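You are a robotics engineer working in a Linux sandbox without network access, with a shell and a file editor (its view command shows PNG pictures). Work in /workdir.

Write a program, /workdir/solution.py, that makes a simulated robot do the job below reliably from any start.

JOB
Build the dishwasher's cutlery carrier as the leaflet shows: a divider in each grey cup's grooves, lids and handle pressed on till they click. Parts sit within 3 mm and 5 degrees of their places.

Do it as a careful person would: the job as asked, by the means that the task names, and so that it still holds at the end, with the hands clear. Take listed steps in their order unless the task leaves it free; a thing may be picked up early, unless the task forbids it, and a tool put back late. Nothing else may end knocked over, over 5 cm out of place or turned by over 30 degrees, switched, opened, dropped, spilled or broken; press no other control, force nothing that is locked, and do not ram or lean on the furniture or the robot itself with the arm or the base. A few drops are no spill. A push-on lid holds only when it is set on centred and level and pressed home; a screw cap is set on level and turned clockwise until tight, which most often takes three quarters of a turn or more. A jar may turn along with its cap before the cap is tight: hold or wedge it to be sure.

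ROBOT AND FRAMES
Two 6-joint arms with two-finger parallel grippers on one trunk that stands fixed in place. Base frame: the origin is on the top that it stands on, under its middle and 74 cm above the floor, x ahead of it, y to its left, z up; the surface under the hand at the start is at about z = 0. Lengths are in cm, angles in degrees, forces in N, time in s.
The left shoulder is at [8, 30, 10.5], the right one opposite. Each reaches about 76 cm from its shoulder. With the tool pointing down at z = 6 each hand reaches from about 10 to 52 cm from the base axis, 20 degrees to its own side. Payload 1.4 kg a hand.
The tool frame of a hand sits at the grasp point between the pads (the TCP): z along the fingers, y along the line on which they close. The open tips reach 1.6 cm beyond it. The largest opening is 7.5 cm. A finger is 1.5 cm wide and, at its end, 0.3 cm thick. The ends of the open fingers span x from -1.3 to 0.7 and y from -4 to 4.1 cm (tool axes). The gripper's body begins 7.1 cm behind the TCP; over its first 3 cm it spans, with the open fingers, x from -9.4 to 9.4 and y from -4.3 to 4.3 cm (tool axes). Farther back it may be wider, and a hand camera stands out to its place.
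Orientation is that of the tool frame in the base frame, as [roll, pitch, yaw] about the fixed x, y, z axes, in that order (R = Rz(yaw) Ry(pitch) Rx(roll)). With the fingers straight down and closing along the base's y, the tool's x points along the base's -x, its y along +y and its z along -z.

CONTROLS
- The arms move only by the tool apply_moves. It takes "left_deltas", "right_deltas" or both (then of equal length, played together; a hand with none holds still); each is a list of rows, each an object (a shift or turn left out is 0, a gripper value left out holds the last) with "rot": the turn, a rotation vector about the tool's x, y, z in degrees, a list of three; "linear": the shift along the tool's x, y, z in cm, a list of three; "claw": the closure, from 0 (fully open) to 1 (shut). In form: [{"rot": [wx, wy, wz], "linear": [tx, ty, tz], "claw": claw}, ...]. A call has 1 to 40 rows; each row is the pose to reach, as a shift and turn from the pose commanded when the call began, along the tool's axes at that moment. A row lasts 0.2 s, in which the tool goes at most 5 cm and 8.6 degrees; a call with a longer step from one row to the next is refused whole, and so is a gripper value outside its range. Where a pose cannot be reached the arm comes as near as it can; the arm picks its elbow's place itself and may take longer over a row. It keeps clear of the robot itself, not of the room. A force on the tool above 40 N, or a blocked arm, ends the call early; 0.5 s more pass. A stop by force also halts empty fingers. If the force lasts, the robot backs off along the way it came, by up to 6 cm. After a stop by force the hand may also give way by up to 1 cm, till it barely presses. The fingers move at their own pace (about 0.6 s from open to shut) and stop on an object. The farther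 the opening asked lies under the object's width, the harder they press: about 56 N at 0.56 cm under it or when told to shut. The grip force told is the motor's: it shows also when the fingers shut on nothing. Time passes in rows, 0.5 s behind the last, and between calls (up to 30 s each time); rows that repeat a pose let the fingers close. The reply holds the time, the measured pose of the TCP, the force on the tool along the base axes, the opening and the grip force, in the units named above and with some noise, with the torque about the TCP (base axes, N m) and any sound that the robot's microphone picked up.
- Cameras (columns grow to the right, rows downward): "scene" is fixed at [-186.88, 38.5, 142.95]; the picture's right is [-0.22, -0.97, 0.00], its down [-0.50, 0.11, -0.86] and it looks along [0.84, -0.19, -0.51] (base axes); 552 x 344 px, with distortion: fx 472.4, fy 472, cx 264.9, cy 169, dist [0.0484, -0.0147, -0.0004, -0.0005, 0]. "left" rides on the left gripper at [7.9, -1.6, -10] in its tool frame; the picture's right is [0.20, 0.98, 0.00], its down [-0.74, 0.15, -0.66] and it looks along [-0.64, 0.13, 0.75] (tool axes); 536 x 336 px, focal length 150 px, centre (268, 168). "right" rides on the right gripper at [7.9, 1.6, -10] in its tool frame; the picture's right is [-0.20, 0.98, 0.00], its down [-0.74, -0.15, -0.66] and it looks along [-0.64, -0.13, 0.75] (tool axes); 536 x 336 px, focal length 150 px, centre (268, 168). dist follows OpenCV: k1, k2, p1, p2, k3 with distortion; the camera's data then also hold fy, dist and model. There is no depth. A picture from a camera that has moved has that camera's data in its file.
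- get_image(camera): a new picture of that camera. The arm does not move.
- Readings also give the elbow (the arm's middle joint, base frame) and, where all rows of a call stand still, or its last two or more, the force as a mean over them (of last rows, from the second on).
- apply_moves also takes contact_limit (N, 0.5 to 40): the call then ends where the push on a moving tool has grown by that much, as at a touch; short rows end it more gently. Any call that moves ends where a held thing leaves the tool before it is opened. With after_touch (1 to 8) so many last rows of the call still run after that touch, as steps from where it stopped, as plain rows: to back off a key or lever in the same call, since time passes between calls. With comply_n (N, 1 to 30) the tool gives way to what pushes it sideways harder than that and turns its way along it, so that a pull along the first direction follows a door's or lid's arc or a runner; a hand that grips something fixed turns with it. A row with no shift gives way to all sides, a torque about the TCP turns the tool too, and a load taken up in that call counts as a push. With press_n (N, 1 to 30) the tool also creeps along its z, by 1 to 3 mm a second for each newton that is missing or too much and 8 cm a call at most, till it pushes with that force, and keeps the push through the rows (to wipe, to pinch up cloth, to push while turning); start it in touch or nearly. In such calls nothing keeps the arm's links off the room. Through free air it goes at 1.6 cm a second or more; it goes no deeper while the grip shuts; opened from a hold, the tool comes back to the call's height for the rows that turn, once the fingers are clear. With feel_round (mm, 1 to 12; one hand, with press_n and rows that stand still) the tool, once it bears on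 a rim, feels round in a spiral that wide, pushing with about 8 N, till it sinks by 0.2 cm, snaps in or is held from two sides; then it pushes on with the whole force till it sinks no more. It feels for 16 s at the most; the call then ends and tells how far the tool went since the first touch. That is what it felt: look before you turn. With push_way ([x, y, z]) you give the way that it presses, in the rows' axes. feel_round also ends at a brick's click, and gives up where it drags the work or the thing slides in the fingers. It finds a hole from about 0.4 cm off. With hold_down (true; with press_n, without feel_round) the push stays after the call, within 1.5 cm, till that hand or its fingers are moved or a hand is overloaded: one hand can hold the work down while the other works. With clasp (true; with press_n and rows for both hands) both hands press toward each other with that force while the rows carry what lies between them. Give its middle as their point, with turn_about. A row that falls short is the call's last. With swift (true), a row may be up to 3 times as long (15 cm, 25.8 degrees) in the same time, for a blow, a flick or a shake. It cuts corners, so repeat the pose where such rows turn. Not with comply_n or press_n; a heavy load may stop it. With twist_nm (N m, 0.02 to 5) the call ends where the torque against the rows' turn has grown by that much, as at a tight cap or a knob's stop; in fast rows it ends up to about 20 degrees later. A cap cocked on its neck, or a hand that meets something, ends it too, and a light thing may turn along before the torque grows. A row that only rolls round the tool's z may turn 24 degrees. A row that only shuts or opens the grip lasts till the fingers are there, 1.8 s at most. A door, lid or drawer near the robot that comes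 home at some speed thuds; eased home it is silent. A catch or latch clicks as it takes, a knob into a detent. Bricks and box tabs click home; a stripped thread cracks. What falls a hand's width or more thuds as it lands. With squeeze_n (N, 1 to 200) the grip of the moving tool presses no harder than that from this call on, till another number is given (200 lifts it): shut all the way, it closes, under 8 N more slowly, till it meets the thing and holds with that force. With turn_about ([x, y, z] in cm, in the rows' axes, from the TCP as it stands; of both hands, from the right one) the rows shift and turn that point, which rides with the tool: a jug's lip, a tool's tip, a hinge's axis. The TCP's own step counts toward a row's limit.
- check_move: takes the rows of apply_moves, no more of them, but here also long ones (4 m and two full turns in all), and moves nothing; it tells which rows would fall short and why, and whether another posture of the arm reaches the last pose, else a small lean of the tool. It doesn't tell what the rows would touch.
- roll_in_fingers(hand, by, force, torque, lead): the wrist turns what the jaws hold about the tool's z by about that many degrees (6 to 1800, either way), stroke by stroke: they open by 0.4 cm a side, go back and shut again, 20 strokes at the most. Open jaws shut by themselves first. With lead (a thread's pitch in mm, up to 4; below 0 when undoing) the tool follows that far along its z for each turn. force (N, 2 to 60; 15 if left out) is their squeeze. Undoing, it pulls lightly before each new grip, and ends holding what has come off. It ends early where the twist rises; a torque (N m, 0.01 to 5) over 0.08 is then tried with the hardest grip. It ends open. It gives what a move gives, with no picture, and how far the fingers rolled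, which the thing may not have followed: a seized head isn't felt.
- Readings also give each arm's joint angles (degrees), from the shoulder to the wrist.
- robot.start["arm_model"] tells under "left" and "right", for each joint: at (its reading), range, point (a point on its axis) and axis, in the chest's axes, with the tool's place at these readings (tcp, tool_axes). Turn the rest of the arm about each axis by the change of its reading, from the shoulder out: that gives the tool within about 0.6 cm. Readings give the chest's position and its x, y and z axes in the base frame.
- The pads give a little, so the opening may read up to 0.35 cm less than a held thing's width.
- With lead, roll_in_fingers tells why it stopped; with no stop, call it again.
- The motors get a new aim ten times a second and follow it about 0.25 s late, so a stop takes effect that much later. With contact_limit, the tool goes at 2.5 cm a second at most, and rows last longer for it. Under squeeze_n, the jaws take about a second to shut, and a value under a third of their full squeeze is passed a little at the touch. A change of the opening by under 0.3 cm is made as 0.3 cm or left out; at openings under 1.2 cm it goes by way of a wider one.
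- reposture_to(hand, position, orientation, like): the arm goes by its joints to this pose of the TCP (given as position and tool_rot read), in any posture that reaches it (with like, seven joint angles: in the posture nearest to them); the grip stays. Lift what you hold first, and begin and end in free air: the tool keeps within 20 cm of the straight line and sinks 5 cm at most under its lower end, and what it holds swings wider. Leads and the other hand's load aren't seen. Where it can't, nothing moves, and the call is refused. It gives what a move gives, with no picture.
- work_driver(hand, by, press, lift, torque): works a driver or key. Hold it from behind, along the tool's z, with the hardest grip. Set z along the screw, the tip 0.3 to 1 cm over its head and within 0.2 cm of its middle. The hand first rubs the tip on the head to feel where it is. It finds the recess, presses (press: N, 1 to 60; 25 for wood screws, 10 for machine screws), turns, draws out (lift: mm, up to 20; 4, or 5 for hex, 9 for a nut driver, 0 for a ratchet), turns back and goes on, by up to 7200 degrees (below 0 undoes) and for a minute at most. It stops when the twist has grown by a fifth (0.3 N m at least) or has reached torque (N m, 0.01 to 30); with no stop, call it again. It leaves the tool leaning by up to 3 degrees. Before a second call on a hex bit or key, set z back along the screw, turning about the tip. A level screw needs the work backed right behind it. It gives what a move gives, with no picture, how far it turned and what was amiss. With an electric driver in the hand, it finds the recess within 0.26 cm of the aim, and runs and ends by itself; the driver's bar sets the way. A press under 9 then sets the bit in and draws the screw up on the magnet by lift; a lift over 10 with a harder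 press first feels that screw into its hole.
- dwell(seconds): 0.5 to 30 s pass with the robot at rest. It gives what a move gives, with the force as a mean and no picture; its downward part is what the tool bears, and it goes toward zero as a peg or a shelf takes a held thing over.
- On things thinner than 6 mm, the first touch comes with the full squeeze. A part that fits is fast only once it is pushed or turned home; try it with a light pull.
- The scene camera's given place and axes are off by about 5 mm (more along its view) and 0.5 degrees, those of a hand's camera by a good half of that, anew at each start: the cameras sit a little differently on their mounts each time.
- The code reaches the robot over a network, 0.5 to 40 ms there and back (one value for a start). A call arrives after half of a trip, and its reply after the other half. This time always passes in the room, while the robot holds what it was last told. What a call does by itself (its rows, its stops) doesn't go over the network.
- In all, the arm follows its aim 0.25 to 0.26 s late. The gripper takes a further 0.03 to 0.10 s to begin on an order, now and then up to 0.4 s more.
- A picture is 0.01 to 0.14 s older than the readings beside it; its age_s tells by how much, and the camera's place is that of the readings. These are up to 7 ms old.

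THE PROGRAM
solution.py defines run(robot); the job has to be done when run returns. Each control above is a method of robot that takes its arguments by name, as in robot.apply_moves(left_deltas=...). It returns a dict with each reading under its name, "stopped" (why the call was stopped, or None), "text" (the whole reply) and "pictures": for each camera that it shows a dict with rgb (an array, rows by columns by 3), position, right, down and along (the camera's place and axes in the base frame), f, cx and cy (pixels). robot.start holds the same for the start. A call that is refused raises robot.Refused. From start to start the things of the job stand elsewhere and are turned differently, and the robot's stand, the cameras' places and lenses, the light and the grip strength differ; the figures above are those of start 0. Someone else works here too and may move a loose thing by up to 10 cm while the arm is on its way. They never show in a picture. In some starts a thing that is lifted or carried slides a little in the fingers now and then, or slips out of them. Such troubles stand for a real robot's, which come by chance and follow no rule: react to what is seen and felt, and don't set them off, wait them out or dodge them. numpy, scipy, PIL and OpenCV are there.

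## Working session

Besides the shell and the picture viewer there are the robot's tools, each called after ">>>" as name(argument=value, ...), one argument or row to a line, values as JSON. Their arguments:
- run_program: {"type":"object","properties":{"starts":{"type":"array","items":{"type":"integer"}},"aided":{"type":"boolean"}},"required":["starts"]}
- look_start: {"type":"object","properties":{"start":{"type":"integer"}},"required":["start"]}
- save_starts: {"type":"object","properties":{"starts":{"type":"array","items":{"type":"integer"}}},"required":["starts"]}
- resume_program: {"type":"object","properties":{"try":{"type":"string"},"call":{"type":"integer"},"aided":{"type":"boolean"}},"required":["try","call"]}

Start 0 reads:
t: 0.0
left_position: [39.77, 29.63, 12.71]
left_tool_rot: [-179.6, -1.2, -179.9]
left_wrist_force: [-0.1, -0.1, 0.2]
left_wrist_torque: [-0.02, 0.01, 0.0]
left_grip_width: 7.5
left_finger_force: 0.1
left_joint angles: [0.4, 25.9, 0.0, 72.4, 82.9, 89.6, 0.5]
left_elbow: [19.5, 29.89, 34.2]
right_position: [39.76, -29.63, 12.0]
right_tool_rot: [179.6, -1.0, 179.9]
right_wrist_force: [0.0, 1.1, 0.3]
right_wrist_torque: [0.02, -0.02, 0.0]
right_grip_width: 7.5
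right_finger_force: 0.1
right_joint angles: [0.4, 25.6, 0.0, 74.3, 81.1, 89.6, 0.4]
right_elbow: [19.38, -29.91, 34.3]
chest position: [-0.01, 0.01, 10.49]
chest axes: [[1.0, 0.0, 0.0], [0.0, 1.0, 0.0], [0.0, 0.0, 1.0]]
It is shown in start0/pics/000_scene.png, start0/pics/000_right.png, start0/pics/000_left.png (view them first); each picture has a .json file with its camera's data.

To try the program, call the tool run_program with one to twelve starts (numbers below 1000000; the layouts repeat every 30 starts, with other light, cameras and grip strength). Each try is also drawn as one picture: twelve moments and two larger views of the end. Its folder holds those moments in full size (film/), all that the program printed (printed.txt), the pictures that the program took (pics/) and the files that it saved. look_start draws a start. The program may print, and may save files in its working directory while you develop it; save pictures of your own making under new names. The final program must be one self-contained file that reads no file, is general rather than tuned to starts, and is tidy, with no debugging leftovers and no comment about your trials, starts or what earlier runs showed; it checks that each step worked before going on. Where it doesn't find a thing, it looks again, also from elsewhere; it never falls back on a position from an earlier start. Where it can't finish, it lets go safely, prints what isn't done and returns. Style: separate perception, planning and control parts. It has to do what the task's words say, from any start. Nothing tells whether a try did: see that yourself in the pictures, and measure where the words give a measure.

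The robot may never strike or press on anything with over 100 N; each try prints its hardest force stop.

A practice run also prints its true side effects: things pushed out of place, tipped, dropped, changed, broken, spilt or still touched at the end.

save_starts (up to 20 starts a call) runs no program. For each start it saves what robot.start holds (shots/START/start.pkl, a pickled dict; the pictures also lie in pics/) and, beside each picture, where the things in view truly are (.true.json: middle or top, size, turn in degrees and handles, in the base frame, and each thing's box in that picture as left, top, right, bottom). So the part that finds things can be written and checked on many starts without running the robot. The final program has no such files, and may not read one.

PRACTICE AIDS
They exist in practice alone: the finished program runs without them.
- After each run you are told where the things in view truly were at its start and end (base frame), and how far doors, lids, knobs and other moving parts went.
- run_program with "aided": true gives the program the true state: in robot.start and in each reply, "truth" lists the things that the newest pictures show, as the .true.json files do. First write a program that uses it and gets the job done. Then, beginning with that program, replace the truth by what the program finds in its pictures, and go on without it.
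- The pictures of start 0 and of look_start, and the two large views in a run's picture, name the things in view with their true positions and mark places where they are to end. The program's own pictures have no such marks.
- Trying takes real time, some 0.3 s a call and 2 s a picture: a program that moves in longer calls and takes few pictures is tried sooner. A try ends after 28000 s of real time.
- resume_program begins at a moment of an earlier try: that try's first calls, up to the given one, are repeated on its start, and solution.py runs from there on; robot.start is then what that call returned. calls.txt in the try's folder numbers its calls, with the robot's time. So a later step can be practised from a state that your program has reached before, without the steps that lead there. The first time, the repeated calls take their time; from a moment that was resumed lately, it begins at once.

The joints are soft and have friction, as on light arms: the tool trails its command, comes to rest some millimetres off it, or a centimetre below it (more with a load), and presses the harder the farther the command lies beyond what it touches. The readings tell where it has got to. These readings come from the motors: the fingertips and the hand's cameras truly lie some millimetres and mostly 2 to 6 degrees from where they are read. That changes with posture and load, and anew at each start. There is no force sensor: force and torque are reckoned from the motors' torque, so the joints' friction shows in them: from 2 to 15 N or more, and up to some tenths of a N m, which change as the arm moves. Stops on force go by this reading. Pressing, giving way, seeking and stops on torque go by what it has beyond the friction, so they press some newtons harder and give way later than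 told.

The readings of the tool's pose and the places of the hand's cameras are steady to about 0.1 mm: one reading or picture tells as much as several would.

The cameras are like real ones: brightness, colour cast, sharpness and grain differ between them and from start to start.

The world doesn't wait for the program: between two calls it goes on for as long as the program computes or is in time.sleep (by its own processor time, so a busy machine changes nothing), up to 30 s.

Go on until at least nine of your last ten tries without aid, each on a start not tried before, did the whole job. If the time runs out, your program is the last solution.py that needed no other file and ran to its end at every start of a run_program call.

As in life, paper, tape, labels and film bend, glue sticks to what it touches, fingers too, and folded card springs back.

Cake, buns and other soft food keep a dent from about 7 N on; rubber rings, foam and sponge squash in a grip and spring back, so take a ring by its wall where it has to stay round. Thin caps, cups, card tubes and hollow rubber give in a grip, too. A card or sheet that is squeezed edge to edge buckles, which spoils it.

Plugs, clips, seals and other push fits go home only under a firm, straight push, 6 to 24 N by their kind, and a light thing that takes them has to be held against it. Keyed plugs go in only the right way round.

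```bash
cd /workdir; ls -laR . | head -50; cat start0/pics/*.json; nproc; free -g; python3 -c "import cv2, scipy, numpy; print(cv2.__version__, scipy.__version__, numpy.__version__)"; pip list 2>/dev/null
```

```text
.:
total 16
drwxr-xr-x  4 agent agent 4096 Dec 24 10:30 .
drwxr-xr-x 22 root  root  4096 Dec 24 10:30 ..
drwxr-xr-x  2 agent agent 4096 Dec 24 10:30 pics
drwxr-xr-x  3 agent agent 4096 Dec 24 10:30 start0

./pics:
total 8
drwxr-xr-x 2 agent agent 4096 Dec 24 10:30 .
drwxr-xr-x 4 agent agent 4096 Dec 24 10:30 ..

./start0:
total 12
drwxr-xr-x 3 agent agent 4096 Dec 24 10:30 .
drwxr-xr-x 4 agent agent 4096 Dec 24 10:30 ..
drwxr-xr-x 2 agent agent 4096 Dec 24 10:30 pics

./start0/pics:
total 884
drwxr-xr-x 2 agent agent   4096 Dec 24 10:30 .
drwxr-xr-x 3 agent agent   4096 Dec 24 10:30 ..
-rw-r--r-- 1 agent agent    194 Jan  1  1970 000_left.json
-rw-r--r-- 1 agent agent 290699 Jan  1  1970 000_left.png
-rw-r--r-- 1 agent agent    196 Jan  1  1970 000_right.json
-rw-r--r-- 1 agent agent 316547 Jan  1  1970 000_right.png
-rw-r--r-- 1 agent agent    273 Jan  1  1970 000_scene.json
-rw-r--r-- 1 agent agent 272868 Jan  1  1970 000_scene.png
{"position": [32.09, 28.08, 22.92], "right": [-0.2039, 0.979, -0.0026], "down": [0.7517, 0.1582, 0.6402], "along": [0.6272, 0.1285, -0.7682], "f": 150.4, "cx": 268.0, "cy": 168.0, "age_s": 0.02}{"position": [31.99, -28.04, 22.22], "right": [0.2048, 0.9788, 0.003], "down": [0.7499, -0.1589, 0.6422], "along": [0.6291, -0.1293, -0.7665], "f": 150.4, "cx": 268.0, "cy": 168.0, "age_s": 0.045}{"position": [-186.88, 38.5, 142.95], "right": [-0.2237, -0.9747, 0.0], "down": [-0.5, 0.1148, -0.8584], "along": [0.8366, -0.192, -0.513], "f": 472.4, "cx": 264.9, "cy": 169.0, "fy": 472.0, "dist": [0.0484, -0.0147, -0.0004, -0.0005, 0], "model":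 "radial", "age_s": 0.082}2
               total        used        free      shared  buff/cache   available
Mem:               3           0           3           0           0           3
Swap:              0           0           0
4.12.0 1.16.1 2.3.5
```

View /workdir/start0/pics/000_scene.png

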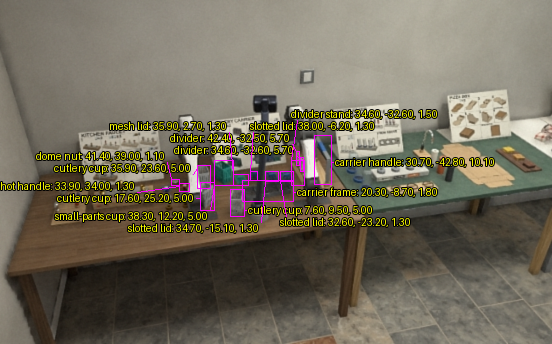

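View /workdir/start0/pics/000_right.png

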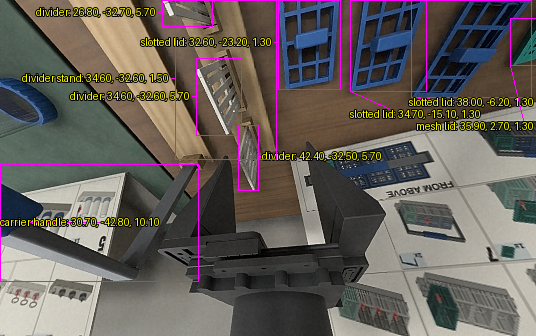

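View /workdir/start0/pics/000_left.png

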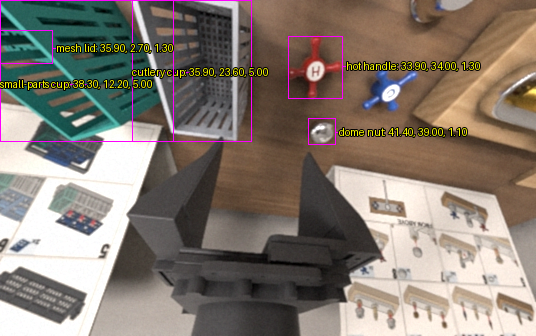

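>>> save_starts(
  starts=[0,1,2,3,4,5,6,7,8,9,10,11,12,13,14,15,16,17,18,19],
)

```text
shots/0: start.pkl, pics/000_scene.true.json, pics/000_right.true.json, pics/000_left.true.json
shots/1: start.pkl, pics/000_scene.true.json, pics/000_right.true.json, pics/000_left.true.json
shots/2: start.pkl, pics/000_scene.true.json, pics/000_right.true.json, pics/000_left.true.json
shots/3: start.pkl, pics/000_scene.true.json, pics/000_right.true.json, pics/000_left.true.json
shots/4: start.pkl, pics/000_scene.true.json, pics/000_right.true.json, pics/000_left.true.json
shots/5: start.pkl, pics/000_scene.true.json, pics/000_right.true.json, pics/000_left.true.json
shots/6: start.pkl, pics/000_scene.true.json, pics/000_right.true.json, pics/000_left.true.json
shots/7: start.pkl, pics/000_scene.true.json, pics/000_right.true.json, pics/000_left.true.json
shots/8: start.pkl, pics/000_scene.true.json, pics/000_right.true.json, pics/000_left.true.json
shots/9: start.pkl, pics/000_scene.true.json, pics/000_right.true.json, pics/000_left.true.json
shots/10: start.pkl, pics/000_scene.true.json, pics/000_right.true.json, pics/000_left.true.json
shots/11: start.pkl, pics/000_scene.true.json, pics/000_right.true.json, pics/000_left.true.json
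shots/12: start.pkl, pics/000_scene.true.json, pics/000_right.true.json, pics/000_left.true.json
shots/13: start.pkl, pics/000_scene.true.json, pics/000_right.true.json, pics/000_left.true.json
shots/14: start.pkl, pics/000_scene.true.json, pics/000_right.true.json, pics/000_left.true.json
shots/15: start.pkl, pics/000_scene.true.json, pics/000_right.true.json, pics/000_left.true.json
shots/16: start.pkl, pics/000_scene.true.json, pics/000_right.true.json, pics/000_left.true.json
shots/17: start.pkl, pics/000_scene.true.json, pics/000_right.true.json, pics/000_left.true.json
shots/18: start.pkl, pics/000_scene.true.json, pics/000_right.true.json, pics/000_left.true.json
shots/19: start.pkl, pics/000_scene.true.json, pics/000_right.true.json, pics/000_left.true.json
```

>>> look_start(
  start=1,
)

```text
t: 0.0
left_position: [39.91, 29.69, 12.32]
left_tool_rot: [-179.7, -0.8, -179.9]
left_wrist_force: [0.3, 0.0, -0.8]
left_wrist_torque: [-0.01, -0.03, -0.03]
left_grip_width: 7.49
left_finger_force: 0.1
left_joint angles: [0.3, 25.8, 0.0, 73.4, 81.6, 89.7, 0.5]
left_elbow: [19.49, 29.91, 34.3]
right_position: [38.89, -22.0, 12.33]
right_tool_rot: [179.8, -0.6, -180.0]
right_wrist_force: [1.1, 0.4, 0.9]
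right_wrist_torque: [0.0, 0.0, 0.0]
right_grip_width: 7.49
right_finger_force: 0.1
right_joint angles: [12.0, 25.2, 0.0, 74.2, 81.1, 89.7, 11.9]
right_elbow: [19.0, -27.31, 34.39]
chest position: [0.0, 0.01, 10.49]
chest axes: [[1.0, 0.0, 0.0], [0.0, 1.0, 0.0], [0.0, 0.0, 1.0]]
pictures: runs/002_start1/pics/000_scene.png, runs/002_start1/pics/000_right.png, runs/002_start1/pics/000_left.png
```

```bash
cd /workdir; cat shots/0/pics/000_scene.true.json | python3 -m json.tool | head -400; python3 -c "
import pickle
d=pickle.load(open('shots/0/start.pkl','rb'))
for k,v in d.items():
    if k=='pictures':
        for c,p in v.items(): print(c,{a:(b.shape if a=='rgb' else b) for a,b in p.items()})
    else: print(k,':',v)
"
```

```text
{
    "time_s": 0.0,
    "things": [
        {
            "name": "carrier frame",
            "centre": [
                20.3,
                -8.7,
                1.8
            ],
            "size": [
                29.6,
                9.7,
                3.6
            ],
            "yaw": -86.0,
            "tilt": 0,
            "foot_top_z": [
                0.0,
                3.6
            ],
            "box": [
                242,
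                180,
                293,
                201
            ]
        },
        {
            "name": "cutlery cup",
            "centre": [
                7.6,
                9.5,
                5.0
            ],
            "size": [
                5.8,
                9.0,
                10.0
            ],
            "yaw": -107.0,
            "tilt": 0,
            "foot_top_z": [
                0.0,
                10.0
            ],
            "box": [
                230,
                189,
                244,
                216
            ]
        },
        {
            "name": "divider",
            "centre": [
                26.8,
                -32.7,
                5.7
            ],
            "size": [
                5.1,
                0.3,
                8.9
            ],
            "yaw": 1.0,
            "tilt": 0,
            "foot_top_z": [
                1.2,
                10.1
            ]
        },
        {
            "name": "cutlery cup",
            "centre": [
                35.9,
                23.6,
                5.0
            ],
            "size": [
                5.8,
                9.0,
                10.0
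            ],
            "yaw": 95.0,
            "tilt": 0,
            "foot_top_z": [
                0.0,
                10.0
            ],
            "box": [
                197,
                165,
                210,
                188
            ]
        },
        {
            "name": "divider",
            "centre": [
                34.6,
                -32.6,
                5.7
            ],
            "size": [
                5.1,
                0.3,
                8.9
            ],
            "yaw": 1.0,
            "tilt": 0,
            "foot_top_z": [
                1.2,
                10.1
            ],
            "box": [
                300,
                157,
                303,
                171
            ]
        },
        {
            "name": "cutlery cup",
            "centre": [
                17.6,
                25.2,
                5.0
            ],
            "size": [
                5.8,
                9.0,
                10.0
            ],
            "yaw": 44.0,
            "tilt": 0,
            "foot_top_z": [
                0.0,
                10.0
            ],
            "box": [
                200,
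                182,
                214,
                210
            ]
        },
        {
            "name": "divider",
            "centre": [
                42.4,
                -32.5,
                5.7
            ],
            "size": [
                5.1,
                0.3,
                8.9
            ],
            "yaw": 1.0,
            "tilt": 0,
            "foot_top_z": [
                1.2,
                10.1
            ],
            "box": [
                296,
                151,
                299,
                165
            ]
        },
        {
            "name": "small-parts cup",
            "centre": [
                38.3,
                12.2,
                5.0
            ],
            "size": [
                5.8,
                9.0,
                10.0
            ],
            "yaw": 118.0,
            "tilt": 0,
            "foot_top_z": [
                0.0,
                10.0
            ],
            "box": [
                214,
                160,
                233,
                185
            ]
        },
        {
            "name": "slotted lid",
            "centre": [
                32.6,
                -23.2,
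                1.3
            ],
            "size": [
                5.8,
                9.0,
                2.6
            ],
            "yaw": -93.0,
            "tilt": 0,
            "foot_top_z": [
                0.0,
                2.6
            ],
            "box": [
                280,
                171,
                293,
                181
            ]
        },
        {
            "name": "slotted lid",
            "centre": [
                38.0,
                -6.2,
                1.3
            ],
            "size": [
                5.8,
                9.0,
                2.6
            ],
            "yaw": -104.0,
            "tilt": 0,
            "foot_top_z": [
                0.0,
                2.6
            ],
            "box": [
                250,
                171,
                257,
                180
            ]
        },
        {
            "name": "slotted lid",
            "centre": [
                34.7,
                -15.1,
                1.3
            ],
            "size": [
                5.8,
                9.0,
                2.6
            ],
            "yaw": -92.0,
            "tilt": 0,
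            "foot_top_z": [
                0.0,
                2.6
            ],
            "box": [
                265,
                171,
                278,
                181
            ]
        },
        {
            "name": "mesh lid",
            "centre": [
                35.9,
                2.7,
                1.3
            ],
            "size": [
                5.8,
                9.0,
                2.6
            ],
            "yaw": -87.0,
            "tilt": 0,
            "foot_top_z": [
                0.0,
                2.6
            ],
            "box": [
                233,
                174,
                248,
                185
            ]
        },
        {
            "name": "carrier handle",
            "centre": [
                30.7,
                -42.8,
                10.1
            ],
            "size": [
                28.1,
                2.4,
                17.8
            ],
            "yaw": -4.0,
            "tilt": 0,
            "foot_top_z": [
                1.2,
                19.0
            ],
            "box": [
                314,
                135,
                331,
                184
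            ]
        },
        {
            "name": "divider stand",
            "centre": [
                34.6,
                -32.6,
                1.5
            ],
            "size": [
                23.0,
                6.0,
                3.0
            ],
            "yaw": 1.0,
            "tilt": 0,
            "foot_top_z": [
                0.0,
                3.0
            ],
            "box": [
                291,
                160,
                304,
                185
            ]
        },
        {
            "name": "hot handle",
            "centre": [
                33.9,
                34.0,
                1.3
            ],
            "size": [
                6.0,
                6.0,
                2.6
            ],
            "yaw": -70.0,
            "tilt": 0,
            "foot_top_z": [
                0.0,
                2.6
            ],
            "box": [
                179,
                183,
                189,
                191
            ]
        },
        {
            "name": "dome nut",
            "centre": [
                41.4,
                39.0,
                1.1
            ],
            "size": [
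                3.9,
                3.9,
                2.2
            ],
            "yaw": -90.0,
            "tilt": 0,
            "foot_top_z": [
                0.0,
                2.2
            ],
            "box": [
                171,
                179,
                179,
                185
            ]
        }
    ]
}
stopped : None
text : t: 0.0
left_position: [39.77, 29.63, 12.71]
left_tool_rot: [-179.6, -1.2, -179.9]
left_wrist_force: [-0.1, -0.1, 0.2]
left_wrist_torque: [-0.02, 0.01, 0.0]
left_grip_width: 7.5
left_finger_force: 0.1
left_joint angles: [0.4, 25.9, 0.0, 72.4, 82.9, 89.6, 0.5]
left_elbow: [19.5, 29.89, 34.2]
right_position: [39.76, -29.63, 12.0]
right_tool_rot: [179.6, -1.0, 179.9]
right_wrist_force: [0.0, 1.1, 0.3]
right_wrist_torque: [0.02, -0.02, 0.0]
right_grip_width: 7.5
right_finger_force: 0.1
right_joint angles: [0.4, 25.6, 0.0, 74.3, 81.1, 89.6, 0.4]
right_elbow: [19.38, -29.91, 34.3]
chest position: [-0.01, 0.01, 10.49]
chest axes: [[1.0, 0.0, 0.0], [0.0, 1.0, 0.0], [0.0, 0.0, 1.0]]
t : 0.0
left_position : [39.77, 29.63, 12.71]
left_tool_rot : [-179.6, -1.2, -179.9]
left_wrist_force : [-0.1, -0.1, 0.2]
left_wrist_torque : [-0.02, 0.01, 0.0]
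left_grip_width : 7.5
left_finger_force : 0.1
left_joint angles : [0.4, 25.9, 0.0, 72.4, 82.9, 89.6, 0.5]
left_elbow : [19.5, 29.89, 34.2]
right_position : [39.76, -29.63, 12.0]
right_tool_rot : [179.6, -1.0, 179.9]
right_wrist_force : [0.0, 1.1, 0.3]
right_wrist_torque : [0.02, -0.02, 0.0]
right_grip_width : 7.5
right_finger_force : 0.1
right_joint angles : [0.4, 25.6, 0.0, 74.3, 81.1, 89.6, 0.4]
right_elbow : [19.38, -29.91, 34.3]
chest position : [-0.01, 0.01, 10.49]
chest axes : [[1.0, 0.0, 0.0], [0.0, 1.0, 0.0], [0.0, 0.0, 1.0]]
scene {'position': array([-186.88,   38.5 ,  142.95]), 'right': array([-0.2237, -0.9747,  0.    ]), 'down': array([-0.5   ,  0.1148, -0.8584]), 'along': array([ 0.8366, -0.192 , -0.513 ]), 'f': 472.4, 'cx': 264.9, 'cy': 169.0, 'fy': 472.0, 'dist': array([ 0.0484, -0.0147, -0.0004, -0.0005,  0.    ]), 'model': 'radial', 'age_s': 0.082, 'rgb': (344, 552, 3)}
right {'position': array([ 31.99, -28.04,  22.22]), 'right': array([0.2048, 0.9788, 0.003 ]), 'down': array([ 0.7499, -0.1589,  0.6422]), 'along': array([ 0.6291, -0.1293, -0.7665]), 'f': 150.4, 'cx': 268.0, 'cy': 168.0, 'age_s': 0.045, 'rgb': (336, 536, 3)}
left {'position': array([32.09, 28.08, 22.92]), 'right': array([-0.2039,  0.979 , -0.0026]), 'down': array([0.7517, 0.1582, 0.6402]), 'along': array([ 0.6272,  0.1285, -0.7682]), 'f': 150.4, 'cx': 268.0, 'cy': 168.0, 'age_s': 0.02, 'rgb': (336, 536, 3)}
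arm_model : {'left': {'at': [0.38, 25.93, 0.0, 72.39, 82.86, 89.62, 0.45], 'range': [[-148.0, 173.0], [-88.0, 118.0], [0.0, 0.0], [2.0, 175.0], [-88.0, 88.0], [2.0, 178.0], [-118.0, 118.0]], 'point': [[6.0, 30.0, -4.09], [8.0, 29.98, 0.0], [8.0, 29.98, 0.0], [19.54, 29.91, 23.75], [44.65, 29.74, 26.14], [48.45, 29.72, 18.66], [44.43, 29.72, 15.21]], 'axis': [[0.0, 0.0, -1.0], [0.0066, 1.0, 0.0], [0.0, 0.0, 0.0], [0.0066, 1.0, 0.0], [0.0066, 1.0, 0.0], [0.9998, -0.0066, -0.0206], [0.0206, 0.0064, 0.9998]], 'slides': [False, False, False, False, False, False, False], 'tcp': [39.76, 29.63, 2.2], 'tool_axes': [[-0.9998, -0.0013, 0.0207], [-0.0015, 1.0, -0.0064], [-0.0206, -0.0064, -0.9998]]}, 'right': {'at': [0.37, 25.65, 0.0, 74.3, 81.09, 89.58, 0.44], 'range': [[-148.0, 173.0], [-88.0, 118.0], [0.0, 0.0], [2.0, 175.0], [-88.0, 88.0], [2.0, 178.0], [-118.0, 118.0]], 'point': [[6.0, -30.0, -4.09], [8.0, -29.98, 0.0], [8.0, -29.98, 0.0], [19.43, -29.91, 23.8], [44.59, -29.75, 25.48], [48.41, -29.73, 18.01], [44.4, -29.73, 14.55]], 'axis': [[0.0, 0.0, 1.0], [-0.0064, 1.0, 0.0], [0.0, 0.0, 0.0], [-0.0064, 1.0, 0.0], [-0.0064, 1.0, 0.0], [-0.9998, -0.0064, 0.0181], [-0.0182, 0.0072, -0.9998]], 'slides': [False, False, False, False, False, False, False], 'tcp': [39.76, -29.63, 1.53], 'tool_axes': [[-0.9998, 0.0013, 0.0182], [0.0014, 1.0, 0.0071], [-0.0182, 0.0072, -0.9998]]}}
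```

View /workdir/runs/002_start1/pics/000_scene.png

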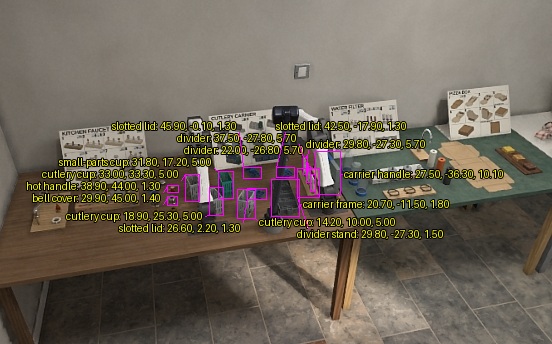

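View /workdir/shots/0/pics/000_scene.png

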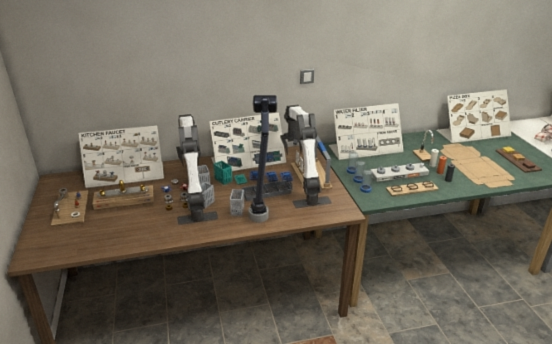

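>>> save_starts(
  starts=[20,21,22,23,24,25,26,27,28,29],
)

```text
shots/20: start.pkl, pics/000_scene.true.json, pics/000_right.true.json, pics/000_left.true.json
shots/21: start.pkl, pics/000_scene.true.json, pics/000_right.true.json, pics/000_left.true.json
shots/22: start.pkl, pics/000_scene.true.json, pics/000_right.true.json, pics/000_left.true.json
shots/23: start.pkl, pics/000_scene.true.json, pics/000_right.true.json, pics/000_left.true.json
shots/24: start.pkl, pics/000_scene.true.json, pics/000_right.true.json, pics/000_left.true.json
shots/25: start.pkl, pics/000_scene.true.json, pics/000_right.true.json, pics/000_left.true.json
shots/26: start.pkl, pics/000_scene.true.json, pics/000_right.true.json, pics/000_left.true.json
shots/27: start.pkl, pics/000_scene.true.json, pics/000_right.true.json, pics/000_left.true.json
shots/28: start.pkl, pics/000_scene.true.json, pics/000_right.true.json, pics/000_left.true.json
shots/29: start.pkl, pics/000_scene.true.json, pics/000_right.true.json, pics/000_left.true.json
```

```bash
cd /workdir; mkdir -p dev; cat > dev/layouts.py <<'EOF'
import json, pickle, numpy as np, cv2, glob, sys
def things(s):
    out=[]
    for c in ('scene','left','right'):
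        for t in json.load(open(f'/workdir/shots/{s}/pics/000_{c}.true.json'))['things']:
            if not any(o['name']==t['name'] and np.allclose(o['centre'],t['centre'],atol=.2) for o in out): out.append(t)
    return out
if __name__=='__main__':
  for g in range(3):
    tiles=[]
    for s in range(g*10,g*10+10):
        try: T=things(s)
        except Exception as e: print(e); continue
        d=pickle.load(open(f'/workdir/shots/{s}/start.pkl','rb'))
        S=5.5
        im=np.full((int(66*S),int(120*S),3),255,np.uint8)
        P=lambda x,y:(int((60-y)*S),int((60-x)*S))
        for x in range(0,61,10): cv2.line(im,P(x,60),P(x,-60),(230,230,230))
        for y in range(-60,61,10): cv2.line(im,P(-6,y),P(60,y),(230,230,230))
        for t in T:
            a=np.radians(t['yaw']);R=np.array([[np.cos(a),-np.sin(a)],[np.sin(a),np.cos(a)]])
            pts=[np.array(t['centre'][:2])+R@(np.array(t['size'][:2])/2*k) for k in ([1,1],[1,-1],[-1,-1],[-1,1])]
            col={'cutlery cup':(120,120,120),'small-parts cup':(100,160,0),'mesh lid':(100,200,0),'slotted lid':(255,0,0),'carrier frame':(0,0,0),'divider':(0,0,255),'carrier handle':(200,0,200),'divider stand':(0,140,200)}.get(t['name'],(0,220,220))
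            cv2.polylines(im,[np.array([P(*p) for p in pts])],True,col,2)
            cv2.line(im,P(*t['centre'][:2]),P(*(np.array(t['centre'][:2])+R@[2.5,0])),col,1)
        for h in ('left','right'): cv2.circle(im,P(*d[h+'_position'][:2]),4,(0,0,255),-1)
        for y in (30,-30,0): cv2.circle(im,P(6 if y else 0,y),20,(0,0,0),1)
        cv2.putText(im,str(s),(10,30),0,1,(0,0,0),2)
        cv2.rectangle(im,(0,0),(im.shape[1]-1,im.shape[0]-1),(0,0,0))
        tiles.append(im)
    while len(tiles)<12: tiles.append(np.zeros_like(tiles[0]))
    cv2.imwrite(f'/workdir/dev/lay{g}.png',np.vstack([np.hstack(tiles[i:i+3]) for i in range(0,12,3)]))
EOF
sleep 5; python3 dev/layouts.py
```

```text
(no output)
```

View /workdir/dev/lay0.png

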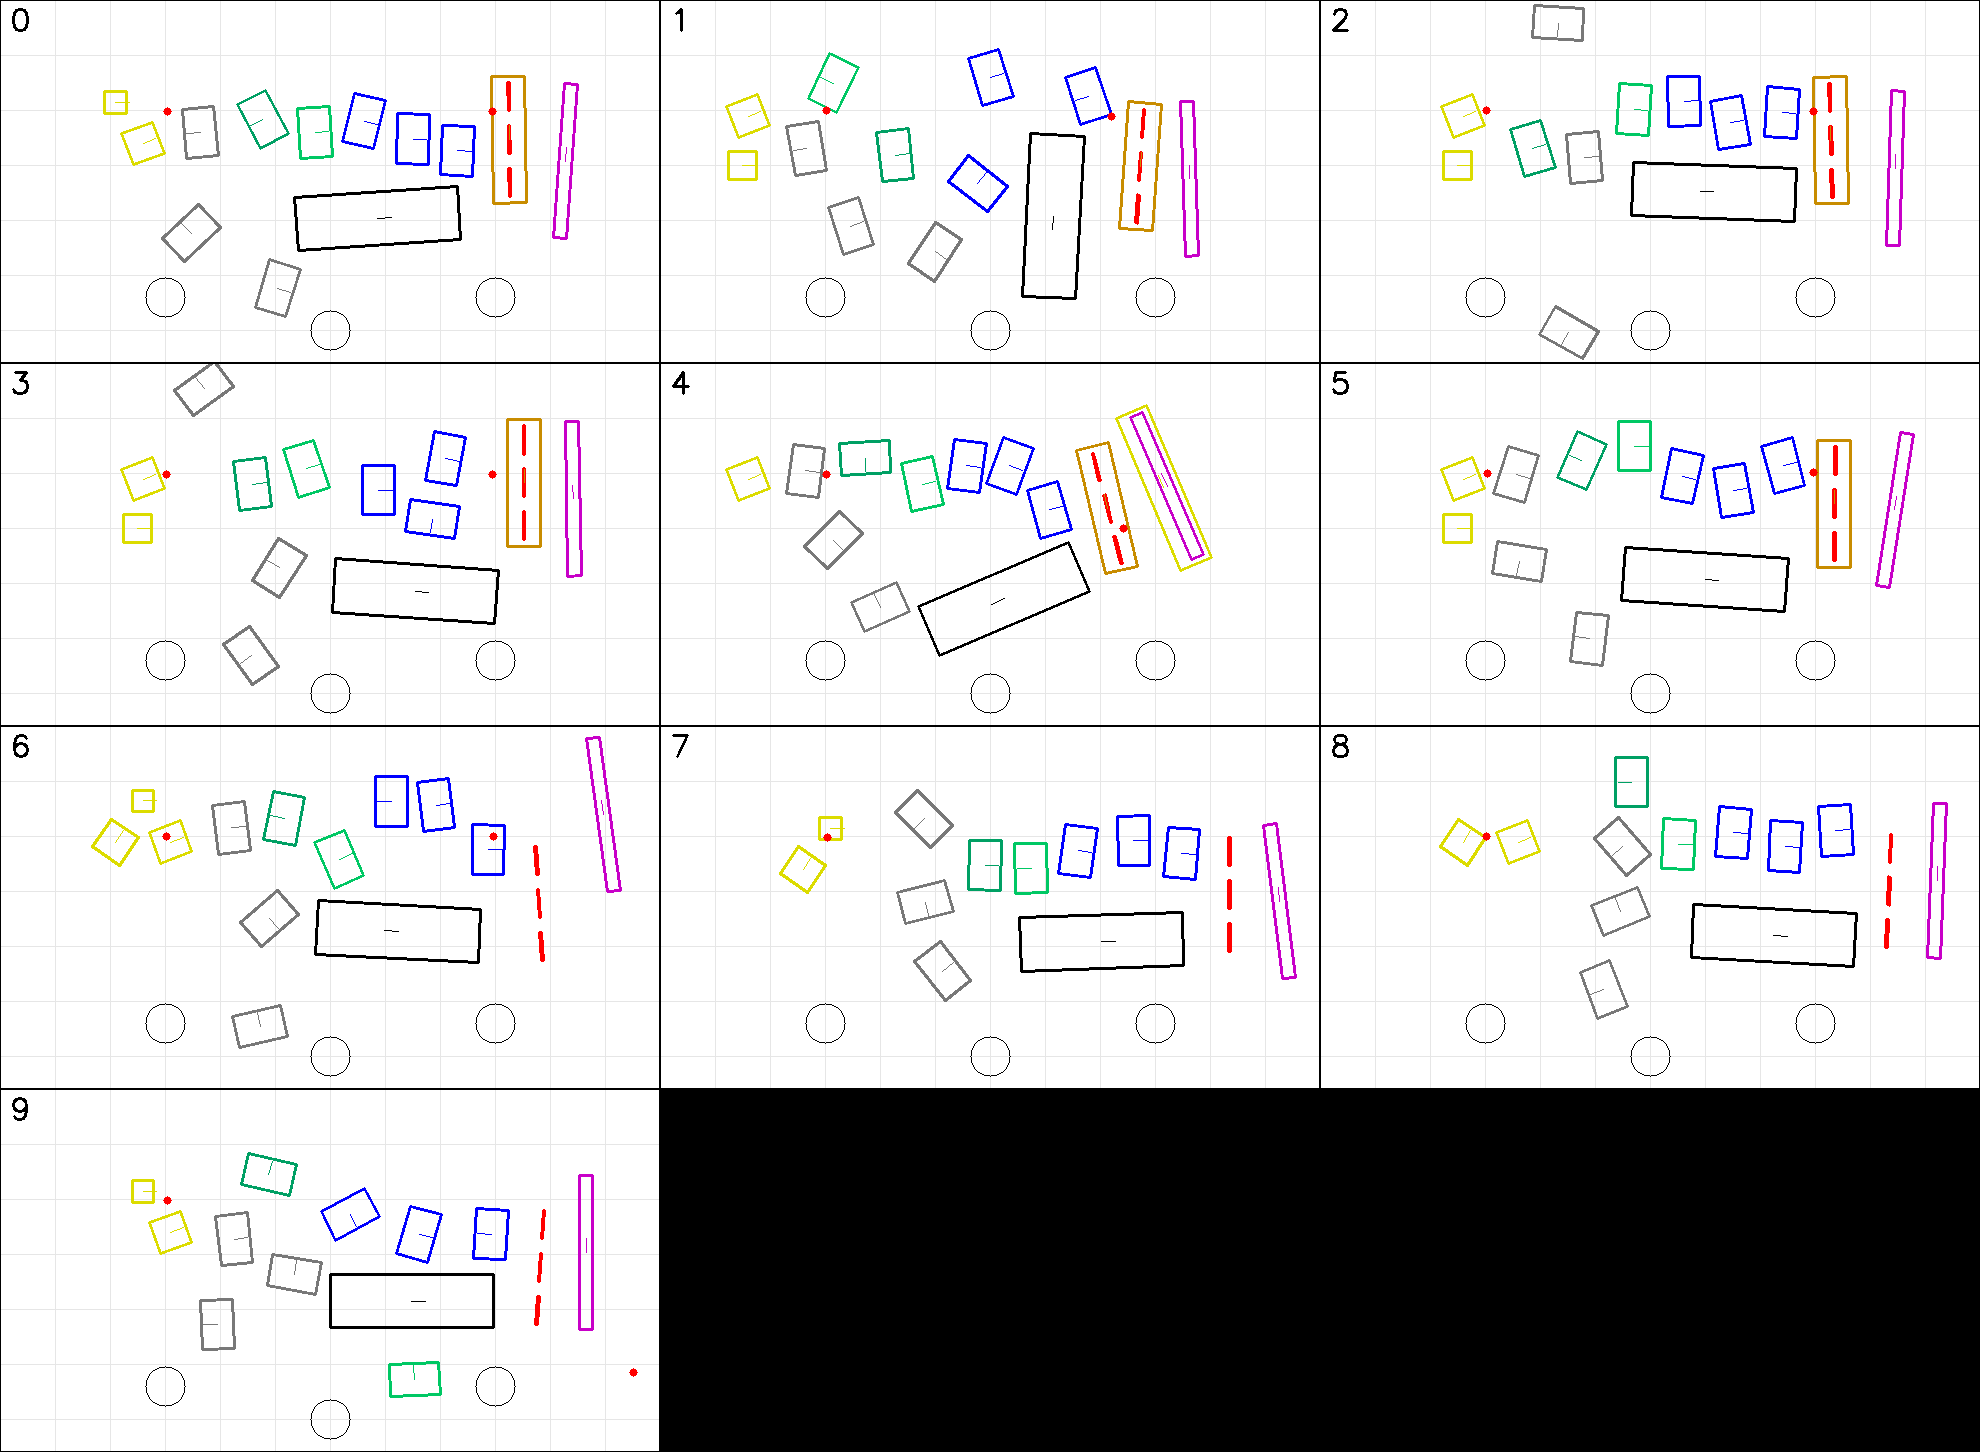

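View /workdir/dev/lay1.png

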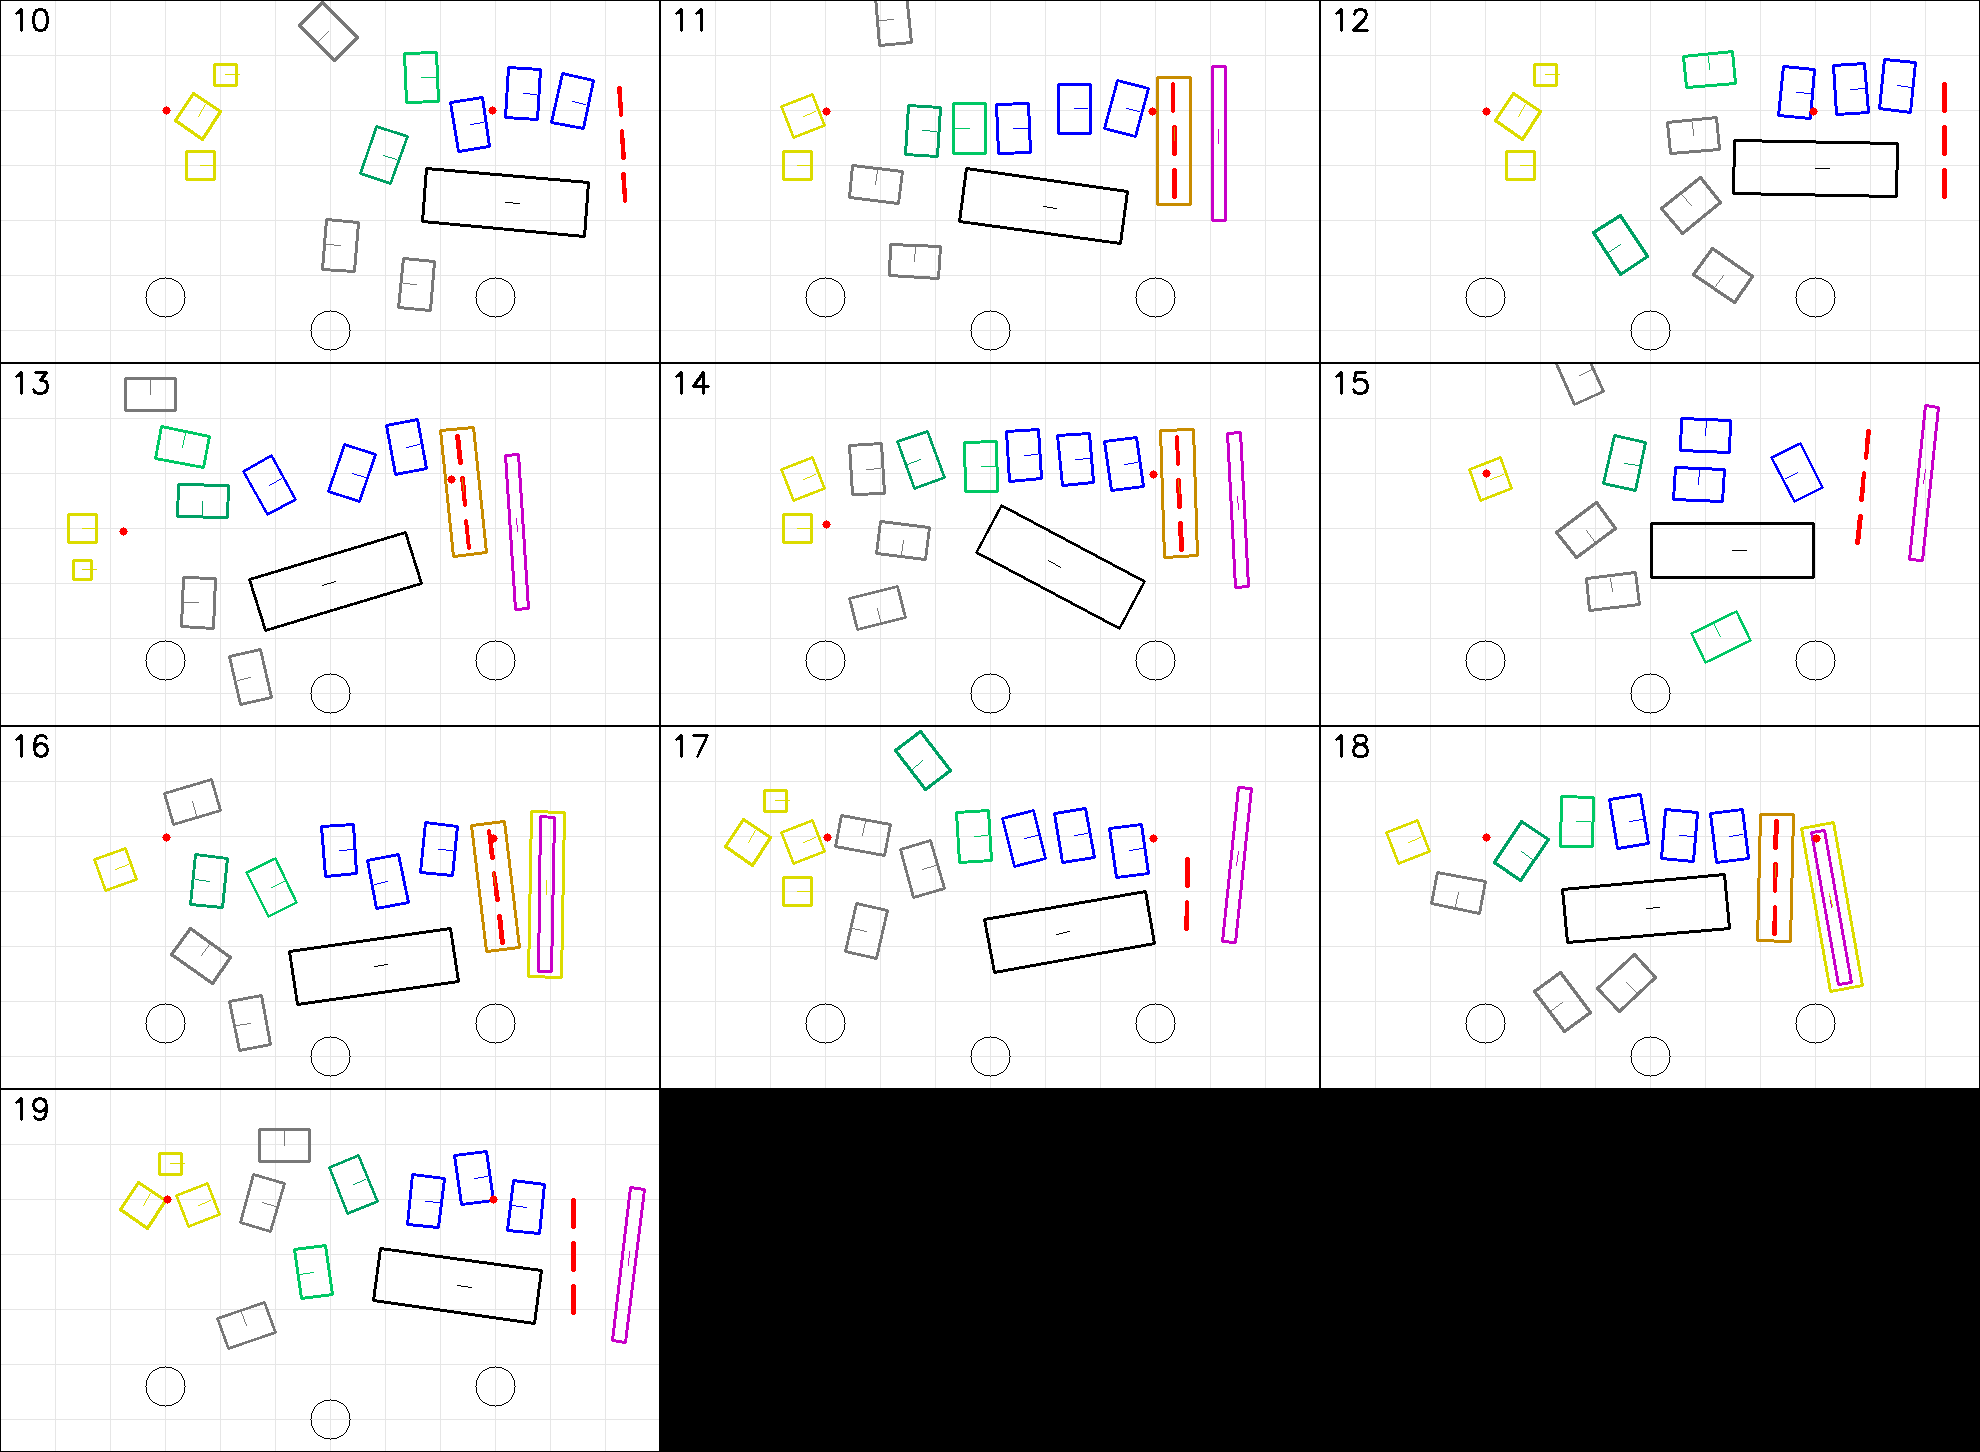

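View /workdir/dev/lay2.png

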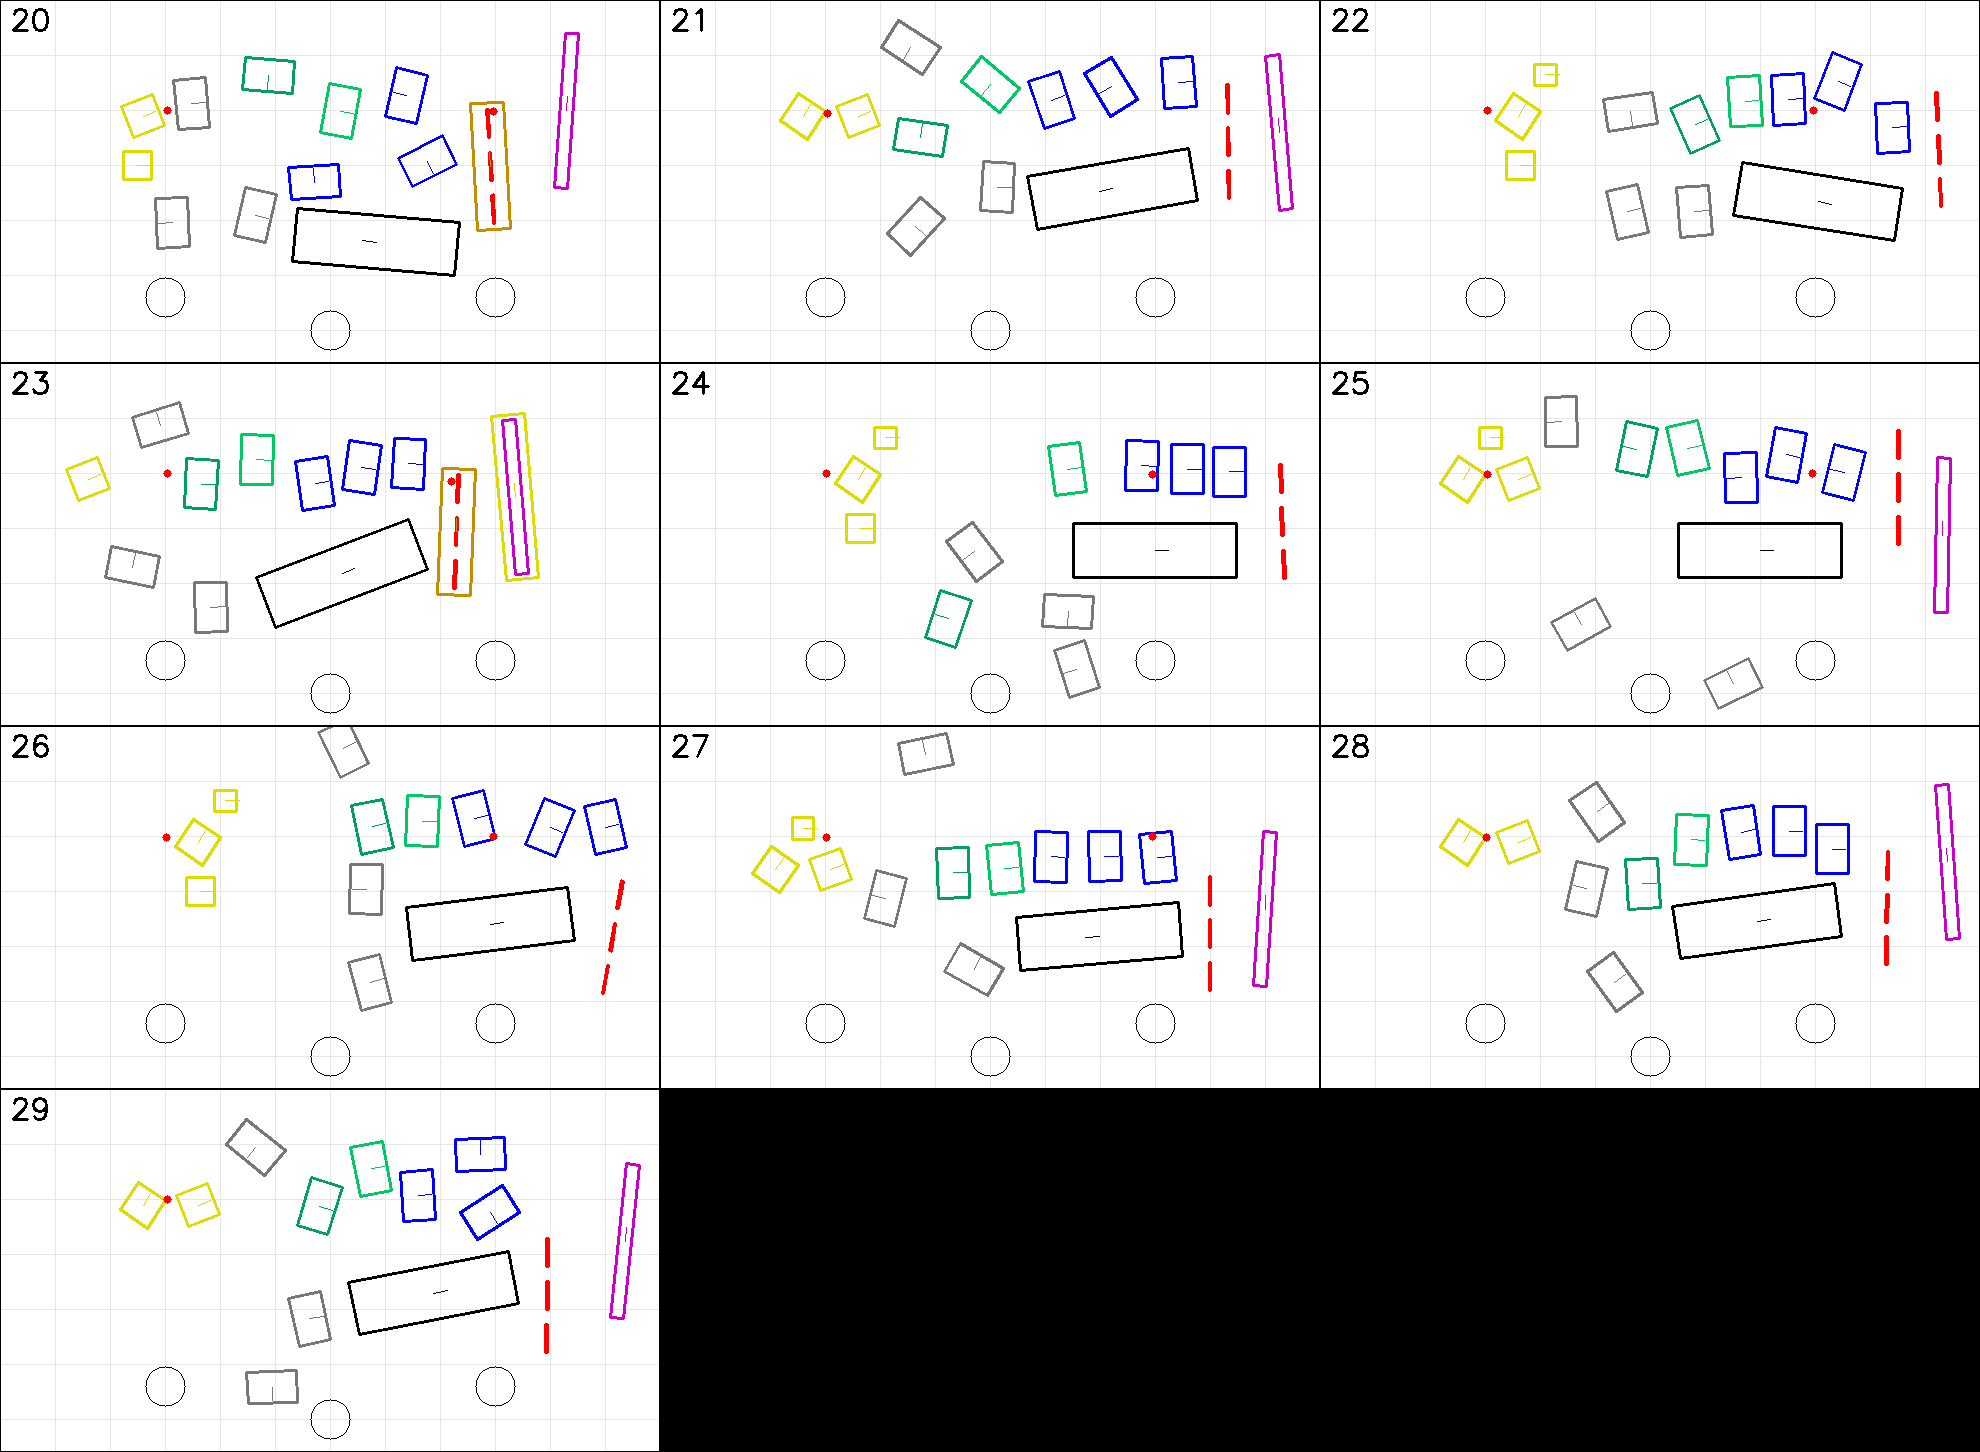

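```bash
cd /workdir; cat > solution.py <<'EOF'
import numpy as np, os, pickle, sys, time
from scipy.spatial.transform import Rotation as Rot

def pose(rep, h):
    T=np.eye(4); T[:3,:3]=Rot.from_euler('xyz',rep[h+'_tool_rot'],degrees=True).as_matrix(); T[:3,3]=rep[h+'_position']; return T
def down(p,yaw=0,pitch=0,roll=0):
    T=np.eye(4); T[:3,:3]=Rot.from_euler('ZYX',[yaw,-pitch,roll],degrees=True).as_matrix()@np.diag([-1.,1,-1]); T[:3,3]=p; return T
LOG=[]
class Arm:
    def __init__(s,robot,h):
        s.r=robot; s.h=h; p=robot.start[h+'_position']; s.cmd=pose(robot.start,h)
    def go(s,T,claw=None,hold=0,**kw):
        D=np.linalg.inv(s.cmd)@T
        rv=Rot.from_matrix(D[:3,:3]).as_rotvec(degrees=True)
        n=int(max(1,np.ceil(np.linalg.norm(D[:3,3])/3),np.ceil(np.linalg.norm(rv)/7)))
        rows=[{'rot':list(rv*min(k,n)/n),'linear':list(D[:3,3]*min(k,n)/n)} for k in range(1,n+1+hold)]
        if claw is not None:
            for r in rows: r['claw']=claw
        rep=s.r.apply_moves(**{s.h+'_deltas':rows},**kw)
        s.cmd=T
        print(rep['text']); print('cmd',T[:3,3], 'keys',list(rep.keys()), list(rep['pictures'].keys()))
        LOG.append(rep)
        return rep
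    def look(s):
        rep=s.r.get_image(camera=s.h); LOG.append(rep); print('IMG',rep['text'],list(rep.keys()))
def run(robot):
    print(os.getcwd(), sys.version, os.cpu_count(), os.path.exists('/workdir/dev'))
    L,R=Arm(robot,'left'),Arm(robot,'right')
    L.go(down([39.8,29.6,25])); L.look()
    R.go(down([39.8,-29.6,28])); R.look()
    R.go(down([40,-10,28],20,10)); R.look()
    R.go(down([48,-8,24],10,15)); R.look()
    R.go(down([50,-2,22],10,15)); R.look()
    R.go(down([50,-14,22],10,15)); R.look()
    R.go(down([30,-10,25],20,-10)); R.look()
    R.go(down([22,-10,20],40,-20)); R.look()
    R.go(down([22,-10,12],0,-20)); R.look()
    R.go(down([25,-20,28],0,0)); R.look()
    R.go(down([28,-35,32],0,0)); R.look()
    L.go(down([50,12,22],-10,15)); L.look()
    L.go(down([30,20,24],-20,-20)); L.look()
    L.go(down([20,18,24],-40,-20)); L.look()
    pickle.dump(LOG,open('log.pkl','wb'))
EOF
```

```text
(no output)
```

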